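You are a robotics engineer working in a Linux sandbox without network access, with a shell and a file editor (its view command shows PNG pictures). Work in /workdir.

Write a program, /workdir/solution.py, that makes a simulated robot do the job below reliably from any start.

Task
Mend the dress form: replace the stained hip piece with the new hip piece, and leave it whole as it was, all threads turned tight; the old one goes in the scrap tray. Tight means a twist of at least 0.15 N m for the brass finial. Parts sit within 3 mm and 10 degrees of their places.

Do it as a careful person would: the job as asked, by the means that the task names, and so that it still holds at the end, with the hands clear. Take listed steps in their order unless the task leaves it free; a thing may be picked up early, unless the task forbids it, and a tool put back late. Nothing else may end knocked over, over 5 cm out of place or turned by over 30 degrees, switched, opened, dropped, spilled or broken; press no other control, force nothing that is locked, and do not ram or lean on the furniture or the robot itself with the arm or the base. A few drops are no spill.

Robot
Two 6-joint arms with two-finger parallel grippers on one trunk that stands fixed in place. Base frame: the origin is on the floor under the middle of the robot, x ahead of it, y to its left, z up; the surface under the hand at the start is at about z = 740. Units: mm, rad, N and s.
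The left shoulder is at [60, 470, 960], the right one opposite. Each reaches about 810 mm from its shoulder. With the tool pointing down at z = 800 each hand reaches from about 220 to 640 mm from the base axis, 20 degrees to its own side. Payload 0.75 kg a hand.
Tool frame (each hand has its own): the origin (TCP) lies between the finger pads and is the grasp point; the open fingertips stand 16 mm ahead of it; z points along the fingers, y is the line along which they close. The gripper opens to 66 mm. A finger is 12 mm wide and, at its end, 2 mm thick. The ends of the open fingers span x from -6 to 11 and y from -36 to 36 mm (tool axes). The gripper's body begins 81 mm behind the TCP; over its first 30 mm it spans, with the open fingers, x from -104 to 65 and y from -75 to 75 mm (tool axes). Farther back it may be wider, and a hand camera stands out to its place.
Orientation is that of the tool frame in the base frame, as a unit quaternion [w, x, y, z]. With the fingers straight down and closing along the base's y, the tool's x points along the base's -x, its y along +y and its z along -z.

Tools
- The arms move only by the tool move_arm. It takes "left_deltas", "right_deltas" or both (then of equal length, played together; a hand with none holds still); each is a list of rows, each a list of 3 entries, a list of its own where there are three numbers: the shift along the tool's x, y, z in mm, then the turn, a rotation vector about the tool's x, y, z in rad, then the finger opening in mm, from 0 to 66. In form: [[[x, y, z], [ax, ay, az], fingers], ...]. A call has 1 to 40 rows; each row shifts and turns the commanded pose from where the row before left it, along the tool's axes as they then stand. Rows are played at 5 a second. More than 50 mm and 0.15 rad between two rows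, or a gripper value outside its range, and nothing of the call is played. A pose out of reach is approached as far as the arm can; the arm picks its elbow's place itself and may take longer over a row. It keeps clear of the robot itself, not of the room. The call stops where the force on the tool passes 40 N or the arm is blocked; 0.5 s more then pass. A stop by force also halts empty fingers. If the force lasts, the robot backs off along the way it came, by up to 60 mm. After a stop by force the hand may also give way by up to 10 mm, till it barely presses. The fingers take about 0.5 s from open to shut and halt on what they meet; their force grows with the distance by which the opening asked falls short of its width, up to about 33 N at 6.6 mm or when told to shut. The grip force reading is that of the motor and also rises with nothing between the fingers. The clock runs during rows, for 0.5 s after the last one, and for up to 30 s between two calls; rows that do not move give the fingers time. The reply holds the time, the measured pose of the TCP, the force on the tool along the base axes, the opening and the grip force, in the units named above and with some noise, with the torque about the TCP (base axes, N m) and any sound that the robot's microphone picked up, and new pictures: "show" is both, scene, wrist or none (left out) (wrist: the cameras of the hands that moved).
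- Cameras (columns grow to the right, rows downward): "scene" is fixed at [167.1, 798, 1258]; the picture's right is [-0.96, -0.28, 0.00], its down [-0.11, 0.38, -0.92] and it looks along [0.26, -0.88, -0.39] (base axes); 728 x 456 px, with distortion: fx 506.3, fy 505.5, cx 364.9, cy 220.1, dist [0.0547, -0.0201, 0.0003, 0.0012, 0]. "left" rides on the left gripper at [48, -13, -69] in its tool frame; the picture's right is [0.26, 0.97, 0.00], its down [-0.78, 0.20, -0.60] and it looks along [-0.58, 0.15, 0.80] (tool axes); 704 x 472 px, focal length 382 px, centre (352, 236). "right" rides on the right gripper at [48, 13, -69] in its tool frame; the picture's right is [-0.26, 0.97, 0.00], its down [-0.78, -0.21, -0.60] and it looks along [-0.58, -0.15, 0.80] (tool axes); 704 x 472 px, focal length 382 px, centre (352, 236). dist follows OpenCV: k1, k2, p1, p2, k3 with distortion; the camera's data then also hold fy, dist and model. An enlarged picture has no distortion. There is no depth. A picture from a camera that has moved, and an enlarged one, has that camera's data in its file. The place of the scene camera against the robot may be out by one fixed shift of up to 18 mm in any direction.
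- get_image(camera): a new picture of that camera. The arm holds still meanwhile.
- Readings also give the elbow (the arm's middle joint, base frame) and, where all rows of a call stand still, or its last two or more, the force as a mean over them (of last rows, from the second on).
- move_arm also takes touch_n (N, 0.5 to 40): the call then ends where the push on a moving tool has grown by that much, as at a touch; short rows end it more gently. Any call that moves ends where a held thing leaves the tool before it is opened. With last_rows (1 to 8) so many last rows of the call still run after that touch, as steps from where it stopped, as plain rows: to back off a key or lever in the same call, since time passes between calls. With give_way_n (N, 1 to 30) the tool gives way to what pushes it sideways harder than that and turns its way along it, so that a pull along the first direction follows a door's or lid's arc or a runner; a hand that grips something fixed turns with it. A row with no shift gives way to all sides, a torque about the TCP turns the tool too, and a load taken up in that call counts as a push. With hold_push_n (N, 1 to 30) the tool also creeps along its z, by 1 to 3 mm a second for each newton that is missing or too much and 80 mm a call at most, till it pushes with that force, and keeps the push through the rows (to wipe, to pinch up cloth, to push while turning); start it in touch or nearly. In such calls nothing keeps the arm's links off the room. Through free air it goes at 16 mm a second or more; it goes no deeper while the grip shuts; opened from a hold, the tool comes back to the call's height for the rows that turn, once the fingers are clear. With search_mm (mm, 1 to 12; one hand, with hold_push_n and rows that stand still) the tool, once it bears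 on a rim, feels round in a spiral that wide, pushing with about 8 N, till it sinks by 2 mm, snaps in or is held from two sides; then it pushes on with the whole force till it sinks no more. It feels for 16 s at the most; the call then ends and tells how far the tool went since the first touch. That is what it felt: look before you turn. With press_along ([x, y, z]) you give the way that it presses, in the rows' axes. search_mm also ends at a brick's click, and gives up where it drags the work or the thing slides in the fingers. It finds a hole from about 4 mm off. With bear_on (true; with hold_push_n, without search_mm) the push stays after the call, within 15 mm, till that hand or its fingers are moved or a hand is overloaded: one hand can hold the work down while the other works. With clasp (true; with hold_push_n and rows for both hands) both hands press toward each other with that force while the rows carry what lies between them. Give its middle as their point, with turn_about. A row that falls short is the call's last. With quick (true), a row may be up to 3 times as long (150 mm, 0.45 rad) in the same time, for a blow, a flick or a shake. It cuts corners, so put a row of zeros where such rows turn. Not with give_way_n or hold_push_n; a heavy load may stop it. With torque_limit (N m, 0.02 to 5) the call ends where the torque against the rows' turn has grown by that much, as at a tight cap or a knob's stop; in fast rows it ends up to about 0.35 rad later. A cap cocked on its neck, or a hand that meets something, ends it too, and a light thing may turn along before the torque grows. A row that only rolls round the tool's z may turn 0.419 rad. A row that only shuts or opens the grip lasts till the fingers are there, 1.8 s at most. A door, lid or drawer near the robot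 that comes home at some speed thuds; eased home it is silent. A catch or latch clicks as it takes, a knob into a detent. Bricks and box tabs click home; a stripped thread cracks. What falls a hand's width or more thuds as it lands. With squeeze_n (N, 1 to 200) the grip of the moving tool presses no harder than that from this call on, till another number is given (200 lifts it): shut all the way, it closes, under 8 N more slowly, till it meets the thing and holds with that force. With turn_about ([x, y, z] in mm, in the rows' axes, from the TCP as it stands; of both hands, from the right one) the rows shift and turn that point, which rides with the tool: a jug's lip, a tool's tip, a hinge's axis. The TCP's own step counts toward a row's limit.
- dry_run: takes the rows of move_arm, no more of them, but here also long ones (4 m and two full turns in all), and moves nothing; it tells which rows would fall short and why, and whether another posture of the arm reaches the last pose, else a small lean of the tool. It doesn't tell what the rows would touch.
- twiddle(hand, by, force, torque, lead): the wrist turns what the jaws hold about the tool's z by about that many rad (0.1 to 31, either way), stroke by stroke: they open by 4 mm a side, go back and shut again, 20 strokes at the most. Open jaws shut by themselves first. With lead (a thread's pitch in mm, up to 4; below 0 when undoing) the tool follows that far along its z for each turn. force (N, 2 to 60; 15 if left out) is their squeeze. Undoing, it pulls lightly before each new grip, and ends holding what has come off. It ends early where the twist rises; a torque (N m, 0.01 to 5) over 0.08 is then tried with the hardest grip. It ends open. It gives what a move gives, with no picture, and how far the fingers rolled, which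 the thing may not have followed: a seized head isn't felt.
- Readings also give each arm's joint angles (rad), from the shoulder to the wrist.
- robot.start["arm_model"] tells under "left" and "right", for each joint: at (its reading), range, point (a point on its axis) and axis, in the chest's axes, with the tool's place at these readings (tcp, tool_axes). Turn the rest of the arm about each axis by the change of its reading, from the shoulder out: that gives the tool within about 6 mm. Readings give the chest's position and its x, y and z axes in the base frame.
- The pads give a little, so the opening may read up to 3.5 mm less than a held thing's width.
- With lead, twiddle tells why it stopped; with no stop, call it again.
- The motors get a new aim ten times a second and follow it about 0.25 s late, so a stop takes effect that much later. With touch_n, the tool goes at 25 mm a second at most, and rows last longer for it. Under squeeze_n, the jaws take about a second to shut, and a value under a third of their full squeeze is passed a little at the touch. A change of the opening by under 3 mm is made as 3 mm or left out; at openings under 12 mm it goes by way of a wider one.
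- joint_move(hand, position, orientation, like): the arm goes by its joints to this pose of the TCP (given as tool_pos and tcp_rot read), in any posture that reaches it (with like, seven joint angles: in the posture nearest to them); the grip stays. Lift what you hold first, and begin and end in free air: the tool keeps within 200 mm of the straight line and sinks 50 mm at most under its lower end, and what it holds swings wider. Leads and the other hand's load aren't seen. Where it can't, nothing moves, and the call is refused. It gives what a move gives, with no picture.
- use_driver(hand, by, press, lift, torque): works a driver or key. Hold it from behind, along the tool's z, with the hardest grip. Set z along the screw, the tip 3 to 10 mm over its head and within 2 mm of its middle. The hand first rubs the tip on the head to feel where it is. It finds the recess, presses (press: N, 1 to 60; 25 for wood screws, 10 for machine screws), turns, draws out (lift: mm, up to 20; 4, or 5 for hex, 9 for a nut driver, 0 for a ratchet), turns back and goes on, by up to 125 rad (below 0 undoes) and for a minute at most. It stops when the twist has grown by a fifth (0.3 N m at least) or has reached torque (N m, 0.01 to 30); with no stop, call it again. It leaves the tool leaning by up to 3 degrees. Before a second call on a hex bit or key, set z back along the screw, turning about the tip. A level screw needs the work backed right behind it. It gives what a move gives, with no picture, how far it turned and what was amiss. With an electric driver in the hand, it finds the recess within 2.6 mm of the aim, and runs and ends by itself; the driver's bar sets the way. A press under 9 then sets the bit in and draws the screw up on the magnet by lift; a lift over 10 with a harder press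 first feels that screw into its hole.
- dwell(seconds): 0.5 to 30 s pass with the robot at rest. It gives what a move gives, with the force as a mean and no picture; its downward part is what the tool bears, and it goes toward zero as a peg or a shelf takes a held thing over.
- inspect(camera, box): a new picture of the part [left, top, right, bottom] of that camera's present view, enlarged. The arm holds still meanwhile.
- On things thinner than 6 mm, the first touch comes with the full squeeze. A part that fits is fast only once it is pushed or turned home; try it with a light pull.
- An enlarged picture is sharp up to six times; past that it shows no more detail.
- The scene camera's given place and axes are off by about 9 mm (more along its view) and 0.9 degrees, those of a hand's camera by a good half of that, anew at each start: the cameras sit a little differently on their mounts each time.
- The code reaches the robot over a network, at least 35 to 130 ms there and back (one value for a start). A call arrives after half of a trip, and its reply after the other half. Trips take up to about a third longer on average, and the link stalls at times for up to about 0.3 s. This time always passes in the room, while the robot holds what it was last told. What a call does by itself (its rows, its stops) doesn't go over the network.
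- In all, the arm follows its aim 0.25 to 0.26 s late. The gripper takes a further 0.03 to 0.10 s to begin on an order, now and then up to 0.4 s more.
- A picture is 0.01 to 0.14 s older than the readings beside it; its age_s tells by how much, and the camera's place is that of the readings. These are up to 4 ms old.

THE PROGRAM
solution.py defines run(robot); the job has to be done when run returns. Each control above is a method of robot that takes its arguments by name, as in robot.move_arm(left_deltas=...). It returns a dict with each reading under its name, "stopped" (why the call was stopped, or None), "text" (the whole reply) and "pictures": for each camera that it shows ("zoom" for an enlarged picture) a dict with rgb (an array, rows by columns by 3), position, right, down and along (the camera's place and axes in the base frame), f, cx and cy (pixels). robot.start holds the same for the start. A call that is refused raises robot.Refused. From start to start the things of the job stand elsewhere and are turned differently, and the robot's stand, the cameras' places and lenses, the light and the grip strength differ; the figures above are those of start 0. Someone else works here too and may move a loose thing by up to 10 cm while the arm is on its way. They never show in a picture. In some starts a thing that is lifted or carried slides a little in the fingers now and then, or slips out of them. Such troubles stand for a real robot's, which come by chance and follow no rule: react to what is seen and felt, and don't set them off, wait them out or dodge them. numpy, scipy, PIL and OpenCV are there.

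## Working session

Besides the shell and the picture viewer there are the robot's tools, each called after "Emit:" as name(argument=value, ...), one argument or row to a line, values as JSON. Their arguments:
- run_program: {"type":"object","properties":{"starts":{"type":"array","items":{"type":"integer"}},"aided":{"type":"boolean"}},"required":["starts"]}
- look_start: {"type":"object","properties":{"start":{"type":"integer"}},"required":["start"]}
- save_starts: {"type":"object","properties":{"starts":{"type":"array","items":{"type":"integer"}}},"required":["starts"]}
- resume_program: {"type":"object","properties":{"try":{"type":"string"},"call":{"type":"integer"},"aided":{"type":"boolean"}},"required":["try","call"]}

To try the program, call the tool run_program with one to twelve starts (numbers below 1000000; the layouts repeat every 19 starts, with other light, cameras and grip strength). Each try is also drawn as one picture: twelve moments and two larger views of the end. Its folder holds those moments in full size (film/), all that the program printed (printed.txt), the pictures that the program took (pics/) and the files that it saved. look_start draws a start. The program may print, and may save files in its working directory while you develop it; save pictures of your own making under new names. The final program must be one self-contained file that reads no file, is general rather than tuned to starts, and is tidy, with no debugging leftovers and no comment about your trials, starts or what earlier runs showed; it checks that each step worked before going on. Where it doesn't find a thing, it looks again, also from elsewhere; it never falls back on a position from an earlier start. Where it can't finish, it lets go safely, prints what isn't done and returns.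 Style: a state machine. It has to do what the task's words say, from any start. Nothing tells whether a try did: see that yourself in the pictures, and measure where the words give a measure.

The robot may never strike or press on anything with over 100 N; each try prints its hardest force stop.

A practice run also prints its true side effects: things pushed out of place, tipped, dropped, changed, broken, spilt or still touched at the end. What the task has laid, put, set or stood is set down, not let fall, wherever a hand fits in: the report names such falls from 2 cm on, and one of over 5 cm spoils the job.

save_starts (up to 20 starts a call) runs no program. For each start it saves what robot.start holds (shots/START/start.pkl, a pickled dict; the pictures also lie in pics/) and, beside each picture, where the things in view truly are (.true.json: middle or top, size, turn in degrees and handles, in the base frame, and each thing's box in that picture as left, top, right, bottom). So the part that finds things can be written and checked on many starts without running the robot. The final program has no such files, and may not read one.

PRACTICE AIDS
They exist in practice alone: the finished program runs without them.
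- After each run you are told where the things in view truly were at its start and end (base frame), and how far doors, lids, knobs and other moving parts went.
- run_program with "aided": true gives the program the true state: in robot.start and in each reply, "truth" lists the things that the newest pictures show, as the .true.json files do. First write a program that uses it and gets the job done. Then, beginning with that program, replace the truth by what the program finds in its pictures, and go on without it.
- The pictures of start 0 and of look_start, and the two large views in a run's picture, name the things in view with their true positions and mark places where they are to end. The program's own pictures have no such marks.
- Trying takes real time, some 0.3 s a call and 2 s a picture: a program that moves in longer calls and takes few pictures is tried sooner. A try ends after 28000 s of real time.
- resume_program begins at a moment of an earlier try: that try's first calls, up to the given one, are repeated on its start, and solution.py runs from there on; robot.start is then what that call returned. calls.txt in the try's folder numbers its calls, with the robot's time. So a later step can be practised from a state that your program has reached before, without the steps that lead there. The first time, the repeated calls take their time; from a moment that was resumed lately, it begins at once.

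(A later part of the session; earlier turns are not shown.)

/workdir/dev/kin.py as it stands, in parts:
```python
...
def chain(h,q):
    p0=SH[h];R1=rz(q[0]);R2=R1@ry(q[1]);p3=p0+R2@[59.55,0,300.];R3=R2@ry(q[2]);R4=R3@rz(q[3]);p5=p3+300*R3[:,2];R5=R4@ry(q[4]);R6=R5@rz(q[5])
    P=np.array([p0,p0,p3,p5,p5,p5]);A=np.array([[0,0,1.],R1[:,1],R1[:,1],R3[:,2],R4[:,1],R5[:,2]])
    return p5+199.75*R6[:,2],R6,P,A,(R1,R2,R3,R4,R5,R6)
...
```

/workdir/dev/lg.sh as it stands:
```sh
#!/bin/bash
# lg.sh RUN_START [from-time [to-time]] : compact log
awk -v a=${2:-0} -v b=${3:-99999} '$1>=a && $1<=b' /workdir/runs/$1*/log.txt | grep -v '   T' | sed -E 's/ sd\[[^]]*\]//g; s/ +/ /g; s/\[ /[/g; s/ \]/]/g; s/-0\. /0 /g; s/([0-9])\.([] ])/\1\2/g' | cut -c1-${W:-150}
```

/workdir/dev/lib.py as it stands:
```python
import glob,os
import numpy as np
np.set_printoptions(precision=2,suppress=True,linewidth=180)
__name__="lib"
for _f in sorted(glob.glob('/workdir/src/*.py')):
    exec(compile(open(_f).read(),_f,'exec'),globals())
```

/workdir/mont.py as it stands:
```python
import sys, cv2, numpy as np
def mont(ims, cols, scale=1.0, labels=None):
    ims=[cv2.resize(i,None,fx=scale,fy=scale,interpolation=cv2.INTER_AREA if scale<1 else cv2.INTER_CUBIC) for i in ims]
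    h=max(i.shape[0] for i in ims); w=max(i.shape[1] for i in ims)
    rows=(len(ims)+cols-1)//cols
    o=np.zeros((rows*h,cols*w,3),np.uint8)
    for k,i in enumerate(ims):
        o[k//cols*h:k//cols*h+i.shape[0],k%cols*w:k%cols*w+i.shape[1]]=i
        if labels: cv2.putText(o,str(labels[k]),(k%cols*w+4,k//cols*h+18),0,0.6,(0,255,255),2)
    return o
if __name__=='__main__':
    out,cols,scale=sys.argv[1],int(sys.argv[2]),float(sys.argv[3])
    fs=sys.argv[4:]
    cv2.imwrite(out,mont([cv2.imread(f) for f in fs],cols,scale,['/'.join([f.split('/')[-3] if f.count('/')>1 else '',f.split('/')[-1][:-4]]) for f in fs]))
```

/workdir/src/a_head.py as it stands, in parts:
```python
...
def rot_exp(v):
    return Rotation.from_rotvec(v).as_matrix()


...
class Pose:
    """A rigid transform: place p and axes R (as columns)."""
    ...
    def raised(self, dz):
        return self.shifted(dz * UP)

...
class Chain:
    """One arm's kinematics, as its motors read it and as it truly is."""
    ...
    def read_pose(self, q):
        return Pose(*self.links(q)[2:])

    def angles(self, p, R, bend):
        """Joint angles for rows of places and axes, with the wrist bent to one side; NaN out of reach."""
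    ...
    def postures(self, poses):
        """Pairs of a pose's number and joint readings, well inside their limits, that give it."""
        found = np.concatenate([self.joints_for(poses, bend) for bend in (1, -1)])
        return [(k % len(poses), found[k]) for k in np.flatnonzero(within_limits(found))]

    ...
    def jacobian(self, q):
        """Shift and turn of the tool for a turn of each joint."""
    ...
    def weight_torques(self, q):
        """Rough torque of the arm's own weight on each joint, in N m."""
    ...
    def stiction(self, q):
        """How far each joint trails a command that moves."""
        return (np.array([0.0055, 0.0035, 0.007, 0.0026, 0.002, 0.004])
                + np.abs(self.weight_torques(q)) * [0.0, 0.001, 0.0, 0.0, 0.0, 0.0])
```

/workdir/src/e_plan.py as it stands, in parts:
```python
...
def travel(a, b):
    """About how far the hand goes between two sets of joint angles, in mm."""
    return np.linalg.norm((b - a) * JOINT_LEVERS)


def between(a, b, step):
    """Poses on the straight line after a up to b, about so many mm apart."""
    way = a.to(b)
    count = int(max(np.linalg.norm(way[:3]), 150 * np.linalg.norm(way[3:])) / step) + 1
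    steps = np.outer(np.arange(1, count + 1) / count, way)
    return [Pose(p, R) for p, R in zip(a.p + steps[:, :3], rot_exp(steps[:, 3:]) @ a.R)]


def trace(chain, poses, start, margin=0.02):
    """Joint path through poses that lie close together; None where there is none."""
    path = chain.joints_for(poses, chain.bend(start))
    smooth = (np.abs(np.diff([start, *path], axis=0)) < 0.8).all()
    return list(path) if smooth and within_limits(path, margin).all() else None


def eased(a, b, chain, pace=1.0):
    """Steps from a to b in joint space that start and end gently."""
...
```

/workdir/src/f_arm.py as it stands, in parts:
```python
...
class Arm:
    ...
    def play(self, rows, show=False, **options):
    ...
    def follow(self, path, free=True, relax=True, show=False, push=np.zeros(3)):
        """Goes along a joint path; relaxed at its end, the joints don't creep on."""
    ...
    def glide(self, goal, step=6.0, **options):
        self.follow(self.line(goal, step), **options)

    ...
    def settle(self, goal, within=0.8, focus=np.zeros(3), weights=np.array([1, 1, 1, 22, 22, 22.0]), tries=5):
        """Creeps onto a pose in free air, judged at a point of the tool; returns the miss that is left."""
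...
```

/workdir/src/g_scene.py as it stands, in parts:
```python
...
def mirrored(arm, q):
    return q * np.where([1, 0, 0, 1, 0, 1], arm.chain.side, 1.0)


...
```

```bash
cd /workdir && dev/lg.sh 029 1083 | grep -vE 'jaws|settle' | cut -c1-130 | awk '/swing/{printf "%s:%s ", $3,$5; next} {print}' | grep -v fit# | head -70; dev/lg.sh 029 1300 | tail -12
```

```text
1086.6 glide right [406 -84 1027] left [-0.3 -0.3 -2.6 -0.3 0.2 0.3] F [0.6, 1.3, 0.6]
1088.4 go left [-1.33 0.35 1.85 2.01 0.62 2.72] err [-2 1 2 -4 1 2] 2s
1088.4 == decide call 465 
1088.4 == tighten call 465 
1093.4 go right [0 -0.51 1.87 0 1.5 -0.3] err [-7 1 -4 2 5 2] 4s
1104.2 go left [-1.26 0.64 1.88 2.13 0.58 -2.52] err [1 1 -4 -5 6 3] 8s
1107.0 glide left [372 -54 784] left [1.2 0.3 0.4 -0.1 -0.2 0.2] F [0.1, 0.1, -1.0]
1108.8 glide left [372 -54 774] left [0.4 1.7 -2.2 0 0.1 0.3] F [-0.6, 1.8, 3.1]
1114.7 go right [0.85 0.65 0.78 -0.02 1.73 0.01] err [6 2 -9 -4 2 5] 6s
1114.7 height 213.71 stand [406.8 -82.9 741.7] yaw-113 tilt0.3 [([406.0, -80.0, 851.0], -111.0), ([406.0, -81.0, 970.0], -104.0)]
1118.2 glide right [407 -82 982] left [0.9 -0.7 3.4 0.1 -0.3 -0.3] F [0.5, 1.1, -0.7]
1122.2 height 213.71 stand [406.9 -82.8 741.7] yaw-113 tilt0.3 [([406.0, -80.0, 851.0], -111.0), ([406.0, -81.0, 970.0], -104.0)]
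1141.9 height 213.16 stand [407.1 -82.7 741.6] yaw-114 tilt0.3 [([407.0, -81.0, 851.0], -112.0), ([407.0, -81.0, 970.0], 56.0)]
1162.9 height 212.60 stand [407 -82.9 741.7] yaw-115 tilt0.3 [([407.0, -81.0, 851.0], -112.0), ([407.0, -81.0, 969.0], -144.0)]
1185.0 height 212.04 stand [407.5 -84.4 741.7] yaw-115 tilt0.3 [([407.0, -82.0, 851.0], -114.0), ([407.0, -82.0, 969.0], 16.0)]
1207.1 height 211.49 stand [407.5 -84.3 741.6] yaw-115 tilt0.3 [([407.0, -82.0, 851.0], -114.0), ([407.0, -82.0, 968.0], 177.0)]
1229.2 height 210.93 stand [408.2 -85.2 741.6] yaw-116 tilt0.3 [([408.0, -83.0, 851.0], -115.0), ([408.0, -83.0, 968.0], -24.0)]
1251.5 height 210.38 stand [408 -85.3 741.6] yaw-116 tilt0.3 [([408.0, -83.0, 851.0], -115.0), ([408.0, -83.0, 967.0], 137.0)]
1276.8 height 209.82 stand [408.6 -87.1 741.6] yaw-118 tilt0.3 [([408.0, -85.0, 851.0], -118.0), ([408.0, -85.0, 966.0], -63.0)]
1303.2 height 209.27 stand [408.7 -87.6 741.6] yaw-119 tilt0.3 [([408.0, -86.0, 851.0], -118.0), ([408.0, -86.0, 966.0], 97.0)]
1330.3 !! Lost('the stand is not where it was')
1330.3 END dress form sta [409.0, -88.0, 851.0] -120.0 0; new hip piece [410.0, -88.0, 819.0] 58.0 0; bust piece [408.0, -87.0, 89
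1315.4 swing 18 twist -0.05 open 24.0 off [-2.5 1.8 0.1 0.1 0.2 -0.2]
1316.4 swing 5 twist -0.05 open 24.0 off [-2.8 1.9 0.1 0.1 0.2 -0.3]
1317.3 swing -8 twist -0.09 open 24.0 off [-2.7 2.2 0.1 0.2 0.1 -0.1]
1318.3 swing -21 twist -0.08 open 24.0 off [-2.7 2.3 0 0.2 0.1 -0]
1319.3 swing -34 twist -0.11 open 24.0 off [-2.8 2.2 -0.1 0.2 0.1 -0.3]
1320.1 swing -38 twist -0.04 open 24.0 off [-2.9 2.5 0 0.3 0 0.1]
1321.0 swing -51 twist -0.05 open 24.0 off [-2.7 2.5 -0.1 0.3 0 -0.2]
1321.8 swing -52 twist -0.09 open 24.0 off [-2.7 2.6 -0.2 0.3 0 0.1]
1323.6 jaws right 38.0 {} 38.1
1330.3 fit#49 1 stand s0.13 n235 d[1.5 0.7 0 0 0 1.4]
1330.3 !! Lost('the stand is not where it was')
1330.3 END dress form sta [409.0, -88.0, 851.0] -120.0 0; new hip piece [410.0, -88.0, 819.0] 58.0 0; bust piece [408.0, -87.0, 894.0] -121.0 0; oak n
```

```bash
cd /workdir && cat > dev/t_srv.py <<'EOF'
from dv import *
def load(run):
    f=open(glob.glob(f'/workdir/runs/{run}*/servo.pkl')[0],'rb');L=[]
    try:
        while 1: L.append(pickle.load(f))
    except EOFError: pass
    return L
st=pickle.load(open('/workdir/shots/7/start.pkl','rb'));CH={h:Chain(h,st) for h in HANDS}
def prep(L):
    for r in L:
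        c=CH[r['hand']];J=c.jacobian(r['q'])
        r['tau']=1e-3*np.array(r['F'])@J[:3]+np.array(r['M'])@J[3:]
        r['defl']=r['command']-r['q']+c.sag(r['q']);r['w']=c.weight_torques(r['q'])
    return L
if __name__=='__main__':
    L=prep(load('029'))
    for r in L[:75]:
        t=r['tag']
        print(r['t'],r['hand'][0],t and (t[0][0],int(t[2]),int(t[3])),'defl',(r['defl']*1e3).round(0).astype(int),'tau*give',(-r['tau']*JOINT_GIVE*1e3).round(0).astype(int),'err',t and ((r['q']-t[1][-1])*1e3).round(0).astype(int))
EOF
cd dev && python3 t_srv.py | head -60
```

```text
839.5 r ('f', 1, 1) defl [ 5 -7  1 -6  7  7] tau*give [-1  1  1 -1  0  2] err [-5  7 -1  6 -7 -7]
845.0 l ('f', 1, 1) defl [-2 -2 -6 -1 -3 -5] tau*give [ 0  0 -2 -2 -1 -4] err [2 2 5 1 3 5]
850.2 l ('f', 1, 1) defl [ 7  0  2 -5  0 11] tau*give [0 0 0 1 1 1] err [ -7   0  -2   5   0 -11]
852.8 l ('f', 1, 1) defl [-1 -5  1  0 -2  1] tau*give [ 0 -1 -2 -1 -2 -1] err [ 1  5 -1  0  2 -1]
856.6 l ('f', 1, 1) defl [-1 -1  3  0  1  6] tau*give [0 1 1 0 1 2] err [ 1  1 -3  0 -1 -6]
862.0 l ('f', 1, 1) defl [ 2  0 -3 -1  6 -5] tau*give [ 0 -1  1  0  2  1] err [-2  0  3  1 -6  5]
866.5 l ('f', 1, 1) defl [  0   5 -14   2   5  -1] tau*give [ 1  2  3 -1  5 -3] err [ 0 -5 14 -2 -5  1]
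873.4 l ('f', 1, 1) defl [ -2   1 -10   1   5   2] tau*give [ 0  0  2 -1  6  0] err [ 2 -1 10 -1 -5 -2]
879.4 l ('f', 1, 1) defl [ -2   9 -14  -4  11  -1] tau*give [-1  0  2  0  4  1] err [  2  -9  14   4 -11   1]
883.9 l ('f', 1, 1) defl [-2  3  1  1 -3  1] tau*give [ 1 -1 -1  0  0  0] err [ 2 -3 -1 -1  3 -1]
885.2 l ('n', 1, 1) defl [ 0  0 -2 -3 -6 -2] tau*give [ 0  0 -1 -1 -1 -1] err [0 0 2 3 6 2]
888.1 l ('f', 1, 1) defl [ 1  3 -7  0  2  1] tau*give [-1 -1 -1 -1  0  1] err [-1 -3  7  0 -2 -1]
889.4 l ('n', 1, 1) defl [ 0  0  0 -3  2  2] tau*give [-1 -1  0 -1  2 -3] err [ 0  0  0  3 -2 -2]
890.8 l None defl [ 0  0  1  6  2 -4] tau*give [ 1  1  1  1  0 -1] err None
894.0 l ('f', 0, 1) defl [ 0 -6  3 -5 -2  2] tau*give [ 0 -2 -1 -1  1 -2] err [ 0  6 -3  5  2 -2]
901.5 l ('f', 1, 1) defl [-2 -7 -2 -5  5  0] tau*give [-3 -1  1 -1  7  4] err [ 2  7  2  5 -5  0]
906.2 r ('f', 1, 1) defl [-1  1  1  8 -1 -9] tau*give [ 0 -1  0  1  0  2] err [ 1 -1 -1 -8  1  9]
914.8 r ('f', 1, 1) defl [ 2  0 -1 -3 -1 -3] tau*give [ 0  0 -1 -1  0 -1] err [-2  0  1  3  1  3]
916.8 l ('f', 1, 1) defl [-2  1  1  0 -2 -1] tau*give [ 0 -3 -2 -2  0  3] err [ 2 -1 -1  0  2  1]
918.0 l ('n', 1, 1) defl [ 0  7 -2 -2 -1  0] tau*give [ 1 -1  0  0  0 -1] err [ 0 -7  2  2  1  0]
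919.2 l ('n', 1, 1) defl [ 0 -3  2  0 -1  3] tau*give [-1 -2 -1 -2  1  0] err [ 0  4 -2  0  1 -3]
920.3 l ('n', 1, 1) defl [-1  0 -2  3 -1 -5] tau*give [ 0 -3 -3 -3 -1 -5] err [ 1  0  2 -3  1  5]
921.5 l ('n', 1, 1) defl [ 0  1 -5  1  7  0] tau*give [-1 -1  1  0  5  3] err [ 0 -1  5 -1 -7  0]
922.7 l ('n', 1, 1) defl [0 0 0 0 2 0] tau*give [-1  0  2  0  5  3] err [ 0  0  0  0 -2  0]
924.0 l ('n', 1, 1) defl [ 0  5 -9  1  3 -1] tau*give [ 0 -2 -2 -2 -2 -1] err [ 0 -5  9 -1 -3  1]
925.4 l ('n', 1, 1) defl [ 0  0 11  0 -3  0] tau*give [-2 -1  1 -1  4  4] err [  0   0 -11   0   3   0]
926.5 l ('n', 1, 1) defl [ 0  4  2 -2 -2  0] tau*give [ 3 -3 -3 -1 -4 -2] err [ 0 -4 -2  2  2  0]
927.7 l ('n', 1, 1) defl [ 0  6 -5  0  6 -1] tau*give [-2  0  2  0  6  5] err [ 0 -6  5  0 -6  1]
928.9 l ('n', 1, 1) defl [ 0  0  6  0 -4 -3] tau*give [-2  0  1 -1  4  1] err [ 0  0 -6  0  4  3]
931.4 l ('f', 0, 1) defl [-1  2 -2 -3  1  1] tau*give [-1 -1  0 -1  1  4] err [ 1 -2  2  3 -1 -1]
934.0 l ('f', 0, 1) defl [ 0 -5 -3  3  3 -3] tau*give [ 0 -1 -1 -1 -1 -2] err [ 0  5  3 -3 -3  3]
936.2 l ('f', 0, 1) defl [  1   4 -10   0   7  -4] tau*give [ 1 -3 -3 -3 -4 -4] err [-1 -4 10  0 -7  4]
938.5 l ('f', 0, 1) defl [ 0  0 -2 -2  2  1] tau*give [ 2 -3 -2 -1 -1 -1] err [ 0  0  2  2 -2 -1]
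941.1 l ('f', 0, 1) defl [ 1 -1 -1 -3  3  0] tau*give [ 0 -2 -2 -1 -1  2] err [-1  1  1  3 -3  0]
942.5 l ('f', 0, 1) defl [ 0 -1  0  2  2 -4] tau*give [ 1 -1 -1 -1 -1 -1] err [ 0  1  0 -2 -2  4]
944.1 l ('f', 0, 1) defl [-1  3 -2  5  3 -4] tau*give [-1 -1  0 -1  1  2] err [ 1 -3  2 -5 -3  4]
945.0 l None defl [ 0  0  7 -6 -7  5] tau*give [ 1 -2 -2 -1 -3  5] err None
945.9 l None defl [ 0  0  7 -3 -3  3] tau*give [ 0  0 -1 -1 -1 -3] err None
948.9 l ('f', 0, 1) defl [-1 -2 -1  4 -2 -6] tau*give [-1 -1 -1 -1 -1  0] err [ 1  2  1 -4  2  6]
951.0 r ('f', 1, 1) defl [-2 -1 -1  2  1 -1] tau*give [-2 -1 -1  0  2  2] err [ 2  1  1 -2 -1  1]
956.2 l ('f', 1, 1) defl [-9  3 -3  7  1 -3] tau*give [-1  0  0 -1  0  1] err [ 9 -3  3 -7 -1  3]
962.4 r ('f', 1, 1) defl [-5  1  4  4 -3 -7] tau*give [-1  0  0 -1  0 -3] err [ 5 -1 -4 -4  3  7]
964.7 r ('f', 1, 1) defl [-4  2 -3  0  7 -5] tau*give [-1  1  1 -1  0  0] err [ 4 -2  3  0 -7  5]
966.0 r ('n', 1, 1) defl [-1  0  0 -1 -1  2] tau*give [-1  0 -1  0  0  2] err [ 1  0  0  1  1 -2]
968.0 r None defl [ 0  0 -1  0  4  1] tau*give [ 1  3  2  0  0 -2] err None
971.2 r ('f', 0, 1) defl [-2 -3  0  2  2 -2] tau*give [ 0  0  0  0  0 -2] err [ 2  3  0 -2 -2  2]
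976.8 r ('f', 1, 1) defl [ -1   8 -12  -1   4  -3] tau*give [ 0  0 -1  0 -1 -1] err [ 1 -8 12  1 -4  3]
982.0 l ('f', 1, 1) defl [ 1 -2  4 -5 -2  4] tau*give [0 0 0 0 0 0] err [-1  2 -4  5  2 -4]
989.4 l ('f', 1, 1) defl [-1 -1 -5 -7 -1  9] tau*give [1 0 0 0 0 0] err [ 1  1  5  7  1 -9]
991.6 r ('f', 1, 1) defl [ 2 -1  0  0  4 -2] tau*give [ 2  0  0  2  0 -1] err [-2  1  0  0 -4  2]
992.8 r ('n', 1, 1) defl [ 0 -1  0 -3  0  1] tau*give [-1  1  1 -1  1 -3] err [ 0  1  0  3  0 -1]
994.0 r ('n', 1, 1) defl [0 0 1 4 2 0] tau*give [ 0 -1  0  1  0  3] err [ 0  0 -1 -4 -2  0]
995.2 r ('n', 1, 1) defl [ 0  0 -1  3 -2  2] tau*give [ 1 -1 -1  1 -1  1] err [ 0  0  1 -3  2 -2]
996.3 r ('n', 1, 1) defl [0 0 0 2 1 0] tau*give [ 1 -1  0  1  1 -2] err [ 0  0  0 -2 -1  0]
998.7 r ('f', 0, 1) defl [-1 -1  0  0 -3 -2] tau*give [-1 -1 -1 -1 -1  1] err [1 1 0 0 3 2]
999.8 r ('f', 0, 1) defl [-1 -1 -2  0 -1 -2] tau*give [ 0  1  2  0  2 -3] err [1 1 2 0 1 2]
1001.0 r ('f', 0, 1) defl [ 0 -1  0  0 -4 -3] tau*give [ 0  2  1  0  0 -2] err [0 1 0 0 4 3]
1002.6 r ('f', 0, 1) defl [-1  6 -2  0 -2 -1] tau*give [ 0  1 -1  0 -3 -2] err [ 1 -6  2  0  2  1]
1003.5 r None defl [ 0  0  0 -2  0  0] tau*give [ 0 -1 -1  0 -1  0] err None
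1004.4 r None defl [ 0  1 -3 -2  7  0] tau*give [ 0 -1  1  0  2  0] err None
```

```bash
cd /workdir && cat > solution.py <<'EOF'
import sys; sys.path.insert(0,'/workdir/dev')
from dbg import *
def run(robot):
    Arm.learn=lambda *a:None
    rig=Rig(robot);L,R=rig.arms
    for a in (R,L): a.follow(eased(a.q,mirrored(a,HOME),a.chain))
    dice=np.random.default_rng(1)
    for k in range(14):
        while 1:
            p=Pose([dice.uniform(300,520),dice.uniform(-50,450),dice.uniform(1050,1120)],aim(dice.uniform(-110,20),dice.choice([33,40,72,90])))
            f=[q for _,q in L.chain.postures([p]) if q[4]>0.4 and q[2]>0.5 and abs(q[3])<1.5 and (k%2 or q[2]<0.9) and trace(L.chain,between(p,p.raised(-40),5),q,0.06)]
            if f: break
        L.follow(eased(L.q,f[0],L.chain))
        L.settle(p,within=0.1,tries=2)
        L.glide(p.raised(-25),step=5)
        L.glide(p.raised(-30),step=2)
        L.glide(p.raised(-33),step=2,relax=False)
        L.glide(p.raised(-20),step=4,relax=False)
        L.play([[*STILL,66.0]]*3)
EOF
```

```text
(no output)
```

Emit:
run_program(
  starts=[7,4],
  aided=true,
)

```text
start 7: the program ran to its end; ended at 185 s after 114 calls; force stops 0; side effects: none; picture: runs/030_start7/film.png
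truly, at the start (base frame, mm): dress form stand middle [406.0, -79.0, 851.0], turned -112.0 degrees; new hip piece middle [370.0, 302.0, 776.0], turned 155.0 degrees; bust piece middle [404.0, -79.0, 894.0], turned -112.0 degrees; oak neck ring middle [406.0, -79.0, 943.0], turned -112.0 degrees; brass finial middle [406.0, -79.0, 964.0], turned -112.0 degrees; stained hip piece middle [406.0, -79.0, 819.0], turned -112.0 degrees; form scrap top [372.0, -385.0, 744.0], turned -70.0 degrees; spare part board middle [333.0, 205.0, 746.0], turned -107.0 degrees; scrap tray middle [372.0, -385.0, 757.0], turned -70.0 degrees
truly, at the end (base frame, mm): dress form stand middle [406.0, -79.0, 851.0], turned -112.0 degrees; new hip piece middle [370.0, 302.0, 776.0], turned 155.0 degrees; bust piece middle [404.0, -79.0, 894.0], turned -112.0 degrees; oak neck ring middle [406.0, -79.0, 943.0], turned -112.0 degrees; brass finial middle [406.0, -79.0, 964.0], turned -112.0 degrees; stained hip piece middle [406.0, -79.0, 819.0], turned -112.0 degrees; spare part board middle [333.0, 205.0, 746.0], turned -107.0 degrees; scrap tray middle [372.0, -385.0, 757.0], turned -70.0 degrees

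start 4: the program ran to its end; ended at 180 s after 114 calls; force stops 0; side effects: none; picture: runs/030_start4/film.png
truly, at the start (base frame, mm): dress form stand middle [379.0, 38.0, 851.0], turned -90.0 degrees; new hip piece middle [372.0, 314.0, 783.0], turned -94.0 degrees; bust piece middle [377.0, 38.0, 894.0], turned -90.0 degrees; oak neck ring middle [379.0, 38.0, 943.0], turned -90.0 degrees; brass finial middle [379.0, 38.0, 964.0], turned -90.0 degrees; stained hip piece middle [379.0, 38.0, 819.0], turned -90.0 degrees; form scrap top [418.0, -364.0, 744.0], turned -109.0 degrees; spare part board middle [392.0, 321.0, 746.0], turned -97.0 degrees
truly, at the end (base frame, mm): dress form stand middle [379.0, 38.0, 851.0], turned -90.0 degrees; new hip piece middle [372.0, 314.0, 783.0], turned -94.0 degrees; bust piece middle [377.0, 38.0, 894.0], turned -90.0 degrees; oak neck ring middle [379.0, 38.0, 943.0], turned -90.0 degrees; brass finial middle [379.0, 38.0, 964.0], turned -90.0 degrees; stained hip piece middle [379.0, 38.0, 819.0], turned -90.0 degrees; form scrap top [418.0, -364.0, 744.0], turned -109.0 degrees; scrap tray middle [418.0, -364.0, 757.0], turned -109.0 degrees
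```

```bash
cd /workdir/dev && cat > t_srv2.py <<'EOF'
from t_srv import *
from scipy.optimize import least_squares
for run in ('030_start7','030_start4'):
    L=[r for r in prep(load(run)) if r['hand']=='left'];c=CH['left']
    def true_cmd(E,r):
        T=Pose(E[:3],rot_exp(E[3:]*1e-3))@c.read_pose(r['command'])
        return c.angles(T.p[None],T.R[None],1)[0]
    W=np.array([r['w'] for r in L]);tau=np.array([r['tau'] for r in L]);Q=np.array([r['q'] for r in L])
    for use in (0,1):
        def res(x):
            C=np.array([true_cmd(x[:6],r) for r in L])
            return ((Q-C)*1e3-W*x[6:12]-use*tau*x[12:18]-x[18:24]).ravel()
        x0=np.r_[np.zeros(6),JOINT_GIVE*1e3,JOINT_GIVE*1e3,np.zeros(6)]
        s=least_squares(lambda x:np.r_[res(x),0.02*(x-x0)[:18],0.3*x[18:]],x0)
        print(run,'use wrench',use,'rms',res(s.x).reshape(-1,6).std(0),'before',res(x0).reshape(-1,6).std(0));print('   E',s.x[:6],'sag',s.x[6:12],'give',s.x[12:18],'const',s.x[18:])
    e=res(s.x).reshape(-1,6)
    for r,k in list(zip(L,e))[20:44]: print(r['tag'] and r['tag'][0][0],r['q'][2].round(2),k.round(1),(k@c.jacobian(r['q'])[:3].T*1e-3).round(1))
EOF
python3 t_srv2.py
```

```text
030_start7 use wrench 0 rms [1.99 6.62 8.37 3.39 5.04 4.76] before [2.02 6.76 8.45 3.97 5.17 4.88]
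   E [-1.71 -0.08 -1.1   0.47  1.55 -0.34] sag [ 2.8   2.27  6.88 13.01 -2.26 80.  ] give [ 2.8  2.2  2.8  8.   6.  80. ] const [  0.03   2.36 -19.94   2.4    1.86   0.87]
030_start7 use wrench 1 rms [1.99 6.63 6.54 3.4  4.96 4.63] before [2.18 6.75 7.38 4.02 5.91 4.94]
   E [-1.12 -0.14 -1.11  0.43  1.13 -0.32] sag [ 2.8   2.13  9.1  13.13 -1.53 80.  ] give [-0.21  1.26  7.25  0.15  0.72 41.1 ] const [ -0.02   2.79 -28.92   2.2    1.43   0.87]
f 0.98 [ 0.6  0.4 -1.2 -1.2  2.9  0.4] [-0.3  0.2  0.4]
f 0.99 [ 0.5  0.5 -7.9 -0.8  3.8  1.1] [0.4 0.  2.3]
f 1.0 [ -0.8  12.8 -10.5   1.9   8.3  -4.3] [ 0.7 -0.4 -3.7]
f 0.96 [-0.9  7.9 -2.8  0.9  3.6 -3.1] [ 0.2 -0.4 -3.4]
None 0.96 [-0.8  8.2 -6.2  1.4  4.  -4. ] [ 0.6 -0.4 -2.6]
f 1.26 [ 2.  -0.1  3.7  1.3 -1.  -2.1] [-0.1  1.2 -1.2]
n 1.26 [ 2.1 -3.7  2.6 -0.5 -3.2  0.7] [-0.1  0.9  0.9]
n 1.26 [ 1.9 -4.8  1.6 -0.1 -1.6 -1.4] [-0.4  1.   1.7]
f 1.35 [ 2.4  4.4 -4.7 -0.6  5.5  4.3] [ 0.5  0.9 -0.7]
f 1.37 [ 2.6  2.1 -1.3 -1.7  0.6  3.5] [ 0.6  0.8 -0.5]
f 1.38 [ 3.2 12.4 -6.2 -0.6  7.9  6.8] [ 1.3  1.1 -3.9]
f 1.35 [ 3.2  2.2  5.2 -0.2 -3.1  6.5] [ 0.4  1.4 -2.7]
None 1.35 [ 2.9  1.8  3.9 -0.2 -2.9  7.4] [ 0.5  1.2 -2. ]
f 0.58 [-1.8 -7.5 -3.3  5.   3.1 -1.4] [-1.1  0.7  4.8]
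n 0.59 [ 1.4 -5.   7.9  2.2 -4.5 -0.2] [0.4 1.1 0.3]
n 0.6 [ 1.1 -3.4  6.9  3.  -3.7  0. ] [ 0.5  1.  -0.4]
f 0.76 [ 0.7 -0.2  5.4 -4.6 -0.1  5.8] [-0.8 -0.  -1.4]
f 0.78 [ 0.6  5.5 -8.5  2.4  6.9 -1.1] [ 0.7  0.5 -0.6]
f 0.81 [ 0.2 14.8  2.9  4.   2.3 -5.9] [ 1.   0.4 -9.3]
f 0.73 [ 0.2 -9.5 -4.8  5.1  1.3  2. ] [0.1 1.3 6.4]
None 0.72 [ 0.3 -8.5 -6.7  5.   2.1  1.9] [0.3 1.2 6.5]
f 1.87 [ 0.7 -1.1 -6.6 -0.1  1.  -3.7] [1.2 0.1 3. ]
n 1.87 [ 2.2 -1.  -1.2  6.4  2.4 -7.4] [-0.   1.4  0. ]
n 1.87 [ 1.8 -3.  -2.3  1.7  0.5 -3.3] [0.4 0.9 1.9]
030_start4 use wrench 0 rms [1.83 6.67 7.43 2.94 4.72 4.08] before [1.95 7.55 9.22 3.7  5.65 4.54]
   E [-5.88  4.68 -1.93  3.33  5.29 -1.25] sag [ 2.8   1.79  3.85 10.36  1.85 80.  ] give [ 2.8  2.2  2.8  8.   6.  80. ] const [-0.03  2.18 -6.91  0.53  0.91 -1.18]
030_start4 use wrench 1 rms [1.83 6.63 6.25 2.95 4.71 3.91] before [2.17 7.67 8.58 3.73 6.47 4.43]
   E [-6.01  4.72 -1.96  3.4   5.44 -1.19] sag [ 2.8   1.78  3.14 10.15  1.92 80.  ] give [-0.11 -1.85  6.14  1.1  -0.33 37.84] const [-0.02  2.31 -4.25  0.53  0.95 -1.05]
f 0.98 [-0.6  0.1 -2.4  0.9 -2.  -1.6] [ 0.5 -0.4  0.5]
f 1.0 [-1.2  0.2 -2.3  1.1 -2.  -0.4] [ 0.3 -0.6  0.5]
f 1.01 [-2.1  5.6 -8.1  3.8  1.1 -6.5] [ 0.8 -0.9 -1. ]
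f 0.97 [-1.9 -1.5  3.5  2.6 -3.5  2.9] [-0.3 -0.5 -0.7]
None 0.97 [-1.7 -2.9  6.5  1.5 -4.1  1. ] [-0.7 -0.5 -0.7]
f 1.26 [ 0.4  3.9 -9.9 -1.1  9.7  0.6] [ 0.1 -0.1  1.2]
n 1.25 [-0.  -3.5  5.4  0.1 -2.5 -0.1] [-0.8  0.2 -0.2]
n 1.26 [-0.5 -4.6  6.4  1.2 -3.5 -1.2] [-0.9  0.2  0. ]
f 1.36 [ 0.8  1.3 -3.1 -6.7  2.9  6.4] [-0.1 -0.9  0.4]
f 1.38 [ 0.7  0.3 -2.  -4.   1.1  0.6] [ 0.1 -0.5  0.6]
f 1.38 [ 1.7  9.5 -9.5 -0.1 10.8 -1.8] [ 0.9  0.6 -1.5]
f 1.35 [ 2.5 -2.4  4.6 -3.1 -2.   4.2] [-0.5  0.6 -0.4]
None 1.35 [ 2.3 -2.3  2.8 -3.1 -1.7  5.2] [-0.3  0.5  0.2]
f 0.6 [-2.  -6.  -1.9  2.2  4.3 -4.5] [-1.6  0.3  3.6]
n 0.62 [-0.8  0.3  7.1 -0.9 -4.2 -0. ] [-0.2 -0.6 -2.2]
n 0.63 [-0.4  2.  13.8  0.3 -5.  -0.3] [-0.1 -0.1 -5.3]
f 0.77 [-1.5 -0.1  2.3  0.9 -0.3 -0.5] [-0.6 -0.3 -0.7]
f 0.8 [-1.4  1.7  3.1  0.9  0.4 -4.6] [-0.6 -0.3 -2. ]
f 0.8 [ -1.8  16.9 -14.    1.6  12.2  -2. ] [ 0.4 -1.1 -5.1]
f 0.75 [ -2.1 -13.3   9.4   1.5  -3.8   5.7] [-2.   0.3  4.2]
None 0.75 [ -1.8 -11.6   7.2   0.5  -4.3   5. ] [-1.6 -0.   4.1]
f 1.87 [ 2.   1.2  0.4 -3.2  3.1 -1.4] [-0.1  0.3 -0.4]
n 1.87 [-0.8 -1.3  1.3 -4.5  0.3  3.8] [-0.5 -0.8  0.6]
n 1.87 [-1.  -1.7 -2.3 -2.4  3.5  2.8] [-0.5 -0.9  1.8]
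```

```bash
cd /workdir/dev && cat > t_srv2.py <<'EOF'
from t_srv import *
from scipy.optimize import least_squares
for run in ('030_start7','030_start4'):
    L=[r for r in prep(load(run)) if r['hand']=='left' and r['tag']];c=CH['left']
    Pc=[c.read_pose(r['command']) for r in L]
    def cmds(E):
        T=[Pose(E[:3],rot_exp(E[3:]*1e-3))@p for p in Pc]
        return c.angles(np.array([t.p for t in T]),np.array([t.R for t in T]),1)
    W=np.array([r['w'] for r in L]);Q=np.array([r['q'] for r in L])
    D=np.array([r['tag'][1][-1]-r['tag'][1][0] for r in L]);S=np.sign(np.array([r['tag'][1][-1]-r['tag'][1][-2] for r in L]));ok=np.abs(D)>0.003
    lead=np.array([c.stiction(r['q'])*r['tag'][3] for r in L])*1e3*S
    kind=np.array([('n' if r['tag'][0]=='nudge' else 'go' if travel(r['q0'],r['q'])>60 else 'gl' if r['tag'][3] else 'nr') for r in L])
    J=np.array([c.jacobian(q) for q in Q])
    def res(x): return ((Q-cmds(x[:6]))*1e3-lead-W*x[6:12]+S*(x[12:18]+x[18:24]*np.abs(W))-x[24:30])*ok
    x0=np.r_[np.zeros(6),JOINT_GIVE*1e3,[5.5,3.5,7,2.6,2,4],[0,1,0,0,0,0],np.zeros(6)]
    for name,w in (('E only',np.r_[[0.02]*6,[1e3]*24]),('E+fric',np.r_[[0.02]*6,[1e3]*6,[0.1]*6,[1e3]*12]),('all',np.r_[[0.02]*6,[0.5]*6,[0.1]*6,[1]*6,[0.3]*6])):
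        s=least_squares(lambda x:np.r_[res(x).ravel(),w*(x-x0)],x0);e=res(s.x)
        print(run,name,'rms',np.sqrt((e**2).sum(0)/ok.sum(0)),'xyz',np.einsum('nij,nj->ni',J[:,:3],e*1e-3).std(0))
    print('   E',s.x[:6],'sag',s.x[6:12],'fric',s.x[12:18],s.x[18:24],'const',s.x[24:])
    for k in set(kind): m=kind==k;print('  ',k,'mean along sense',((e*S)[m].sum(0)/ok[m].sum(0)).round(1),'rms',np.sqrt((e[m]**2).sum(0)/ok[m].sum(0)).round(1),'xyz',np.einsum('nij,nj->ni',J[m,:3],e[m]*1e-3).std(0))
    for lo,hi in ((0,.7),(.7,1),(1,3)): m=(Q[:,2]>lo)&(Q[:,2]<hi);print('   q3',lo,m.sum(),np.sqrt((e[m]**2).sum(0)/ok[m].sum(0)).round(1),'xyz',np.einsum('nij,nj->ni',J[m,:3],e[m]*1e-3).std(0))
EOF
python3 t_srv2.py
```

```text
030_start7 E only rms [2.66 3.04 5.76 3.93 4.73 4.96] xyz [0.72 0.6  1.5 ]
030_start7 E+fric rms [2.33 2.73 4.71 3.84 4.67 4.85] xyz [0.58 0.59 1.4 ]
030_start7 all rms [1.89 2.59 4.51 3.49 4.55 4.54] xyz [0.6  0.53 1.32]
   E [ 0.18 -0.44 -0.73  0.13 -0.19 -0.33] sag [ 2.8   1.89  4.95 13.66 -1.73 80.  ] fric [ 5.1   1.76 -4.76  3.59  2.35  5.02] [-0.    1.43  3.58 -0.35  2.78 -0.  ] const [-0.04  5.2  -9.85  1.01  0.77  1.49]
   go mean along sense [ 0.3 -0.8 -0.1  0.3  1.4  0.4] rms [2.  2.2 4.1 2.5 4.7 2.8] xyz [0.61 0.75 1.3 ]
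   gl mean along sense [-1.5 -0.3  0.7 -0.8  1.2 -0.6] rms [1.5 2.3 4.7 3.7 4.6 5.5] xyz [0.77 0.47 1.34]
   n mean along sense [ nan  0.5  1.2 -0.3 -0.4  0.4] rms [nan 2.  4.3 3.1 4.9 4.6] xyz [0.51 0.51 1.04]
   nr mean along sense [-0.4  1.  -1.4  0.8 -1.9 -0. ] rms [0.4 3.2 4.8 4.5 4.1 4.8] xyz [0.45 0.29 1.46]
   q3 0 9 [1.5 3.6 4.9 2.9 7.9 2.9] xyz [0.9  0.8  1.21]
   q3 0.7 35 [0.8 3.  4.7 2.  3.9 3.9] xyz [0.54 0.43 1.42]
   q3 1 55 [2.2 2.  4.3 4.1 4.2 4.8] xyz [0.54 0.49 1.23]
030_start4 E only rms [2.37 3.13 5.24 3.28 4.47 3.65] xyz [0.64 0.56 1.25]
030_start4 E+fric rms [2.27 2.91 5.14 3.26 4.45 3.56] xyz [0.6  0.54 1.27]
030_start4 all rms [2.18 2.72 4.83 3.25 4.24 3.5 ] xyz [0.59 0.52 1.25]
   E [-6.31  4.84 -1.97  3.51  5.89 -1.13] sag [ 2.8   2.1   1.58  9.25  3.91 80.  ] fric [  4.45   1.56 -18.3    3.12   1.82   4.8 ] [-0.    1.4   6.15 -1.38  5.5  -0.  ] const [-0.02 -0.77  2.34  1.26  0.9  -1.44]
   go mean along sense [ 0.1 -0.6  0.   0.4  1.4  0.2] rms [2.4 3.  4.6 3.7 4.4 4.2] xyz [0.66 0.84 1.09]
   gl mean along sense [-0.2  0.9  0.4 -1.4  0.3 -0.1] rms [1.1 2.  3.2 3.3 2.9 3.3] xyz [0.54 0.36 1.23]
   n mean along sense [nan 1.5 2.  1.1 0.1 0.9] rms [nan 1.5 4.7 3.1 4.1 3.5] xyz [0.51 0.43 1.18]
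   nr mean along sense [ nan -0.4 -2.1  0.2 -1.4 -0.6] rms [nan 3.1 6.3 2.8 5.2 3. ] xyz [0.58 0.34 1.25]
   q3 0 9 [1.2 5.  6.5 2.4 4.6 2.3] xyz [0.98 0.53 1.42]
   q3 0.7 34 [1.1 2.8 5.8 2.2 5.3 2.3] xyz [0.54 0.41 1.38]
   q3 1 56 [2.7 2.3 3.7 3.6 3.5 4. ] xyz [0.54 0.57 1.11]/workdir/dev/t_srv2.py:20: RuntimeWarning: invalid value encountered in divide
  for k in set(kind): m=kind==k;print('  ',k,'mean along sense',((e*S)[m].sum(0)/ok[m].sum(0)).round(1),'rms',np.sqrt((e[m]**2).sum(0)/ok[m].sum(0)).round(1),'xyz',np.einsum('nij,nj->ni',J[m,:3],e[m]*1e-3).std(0))
```

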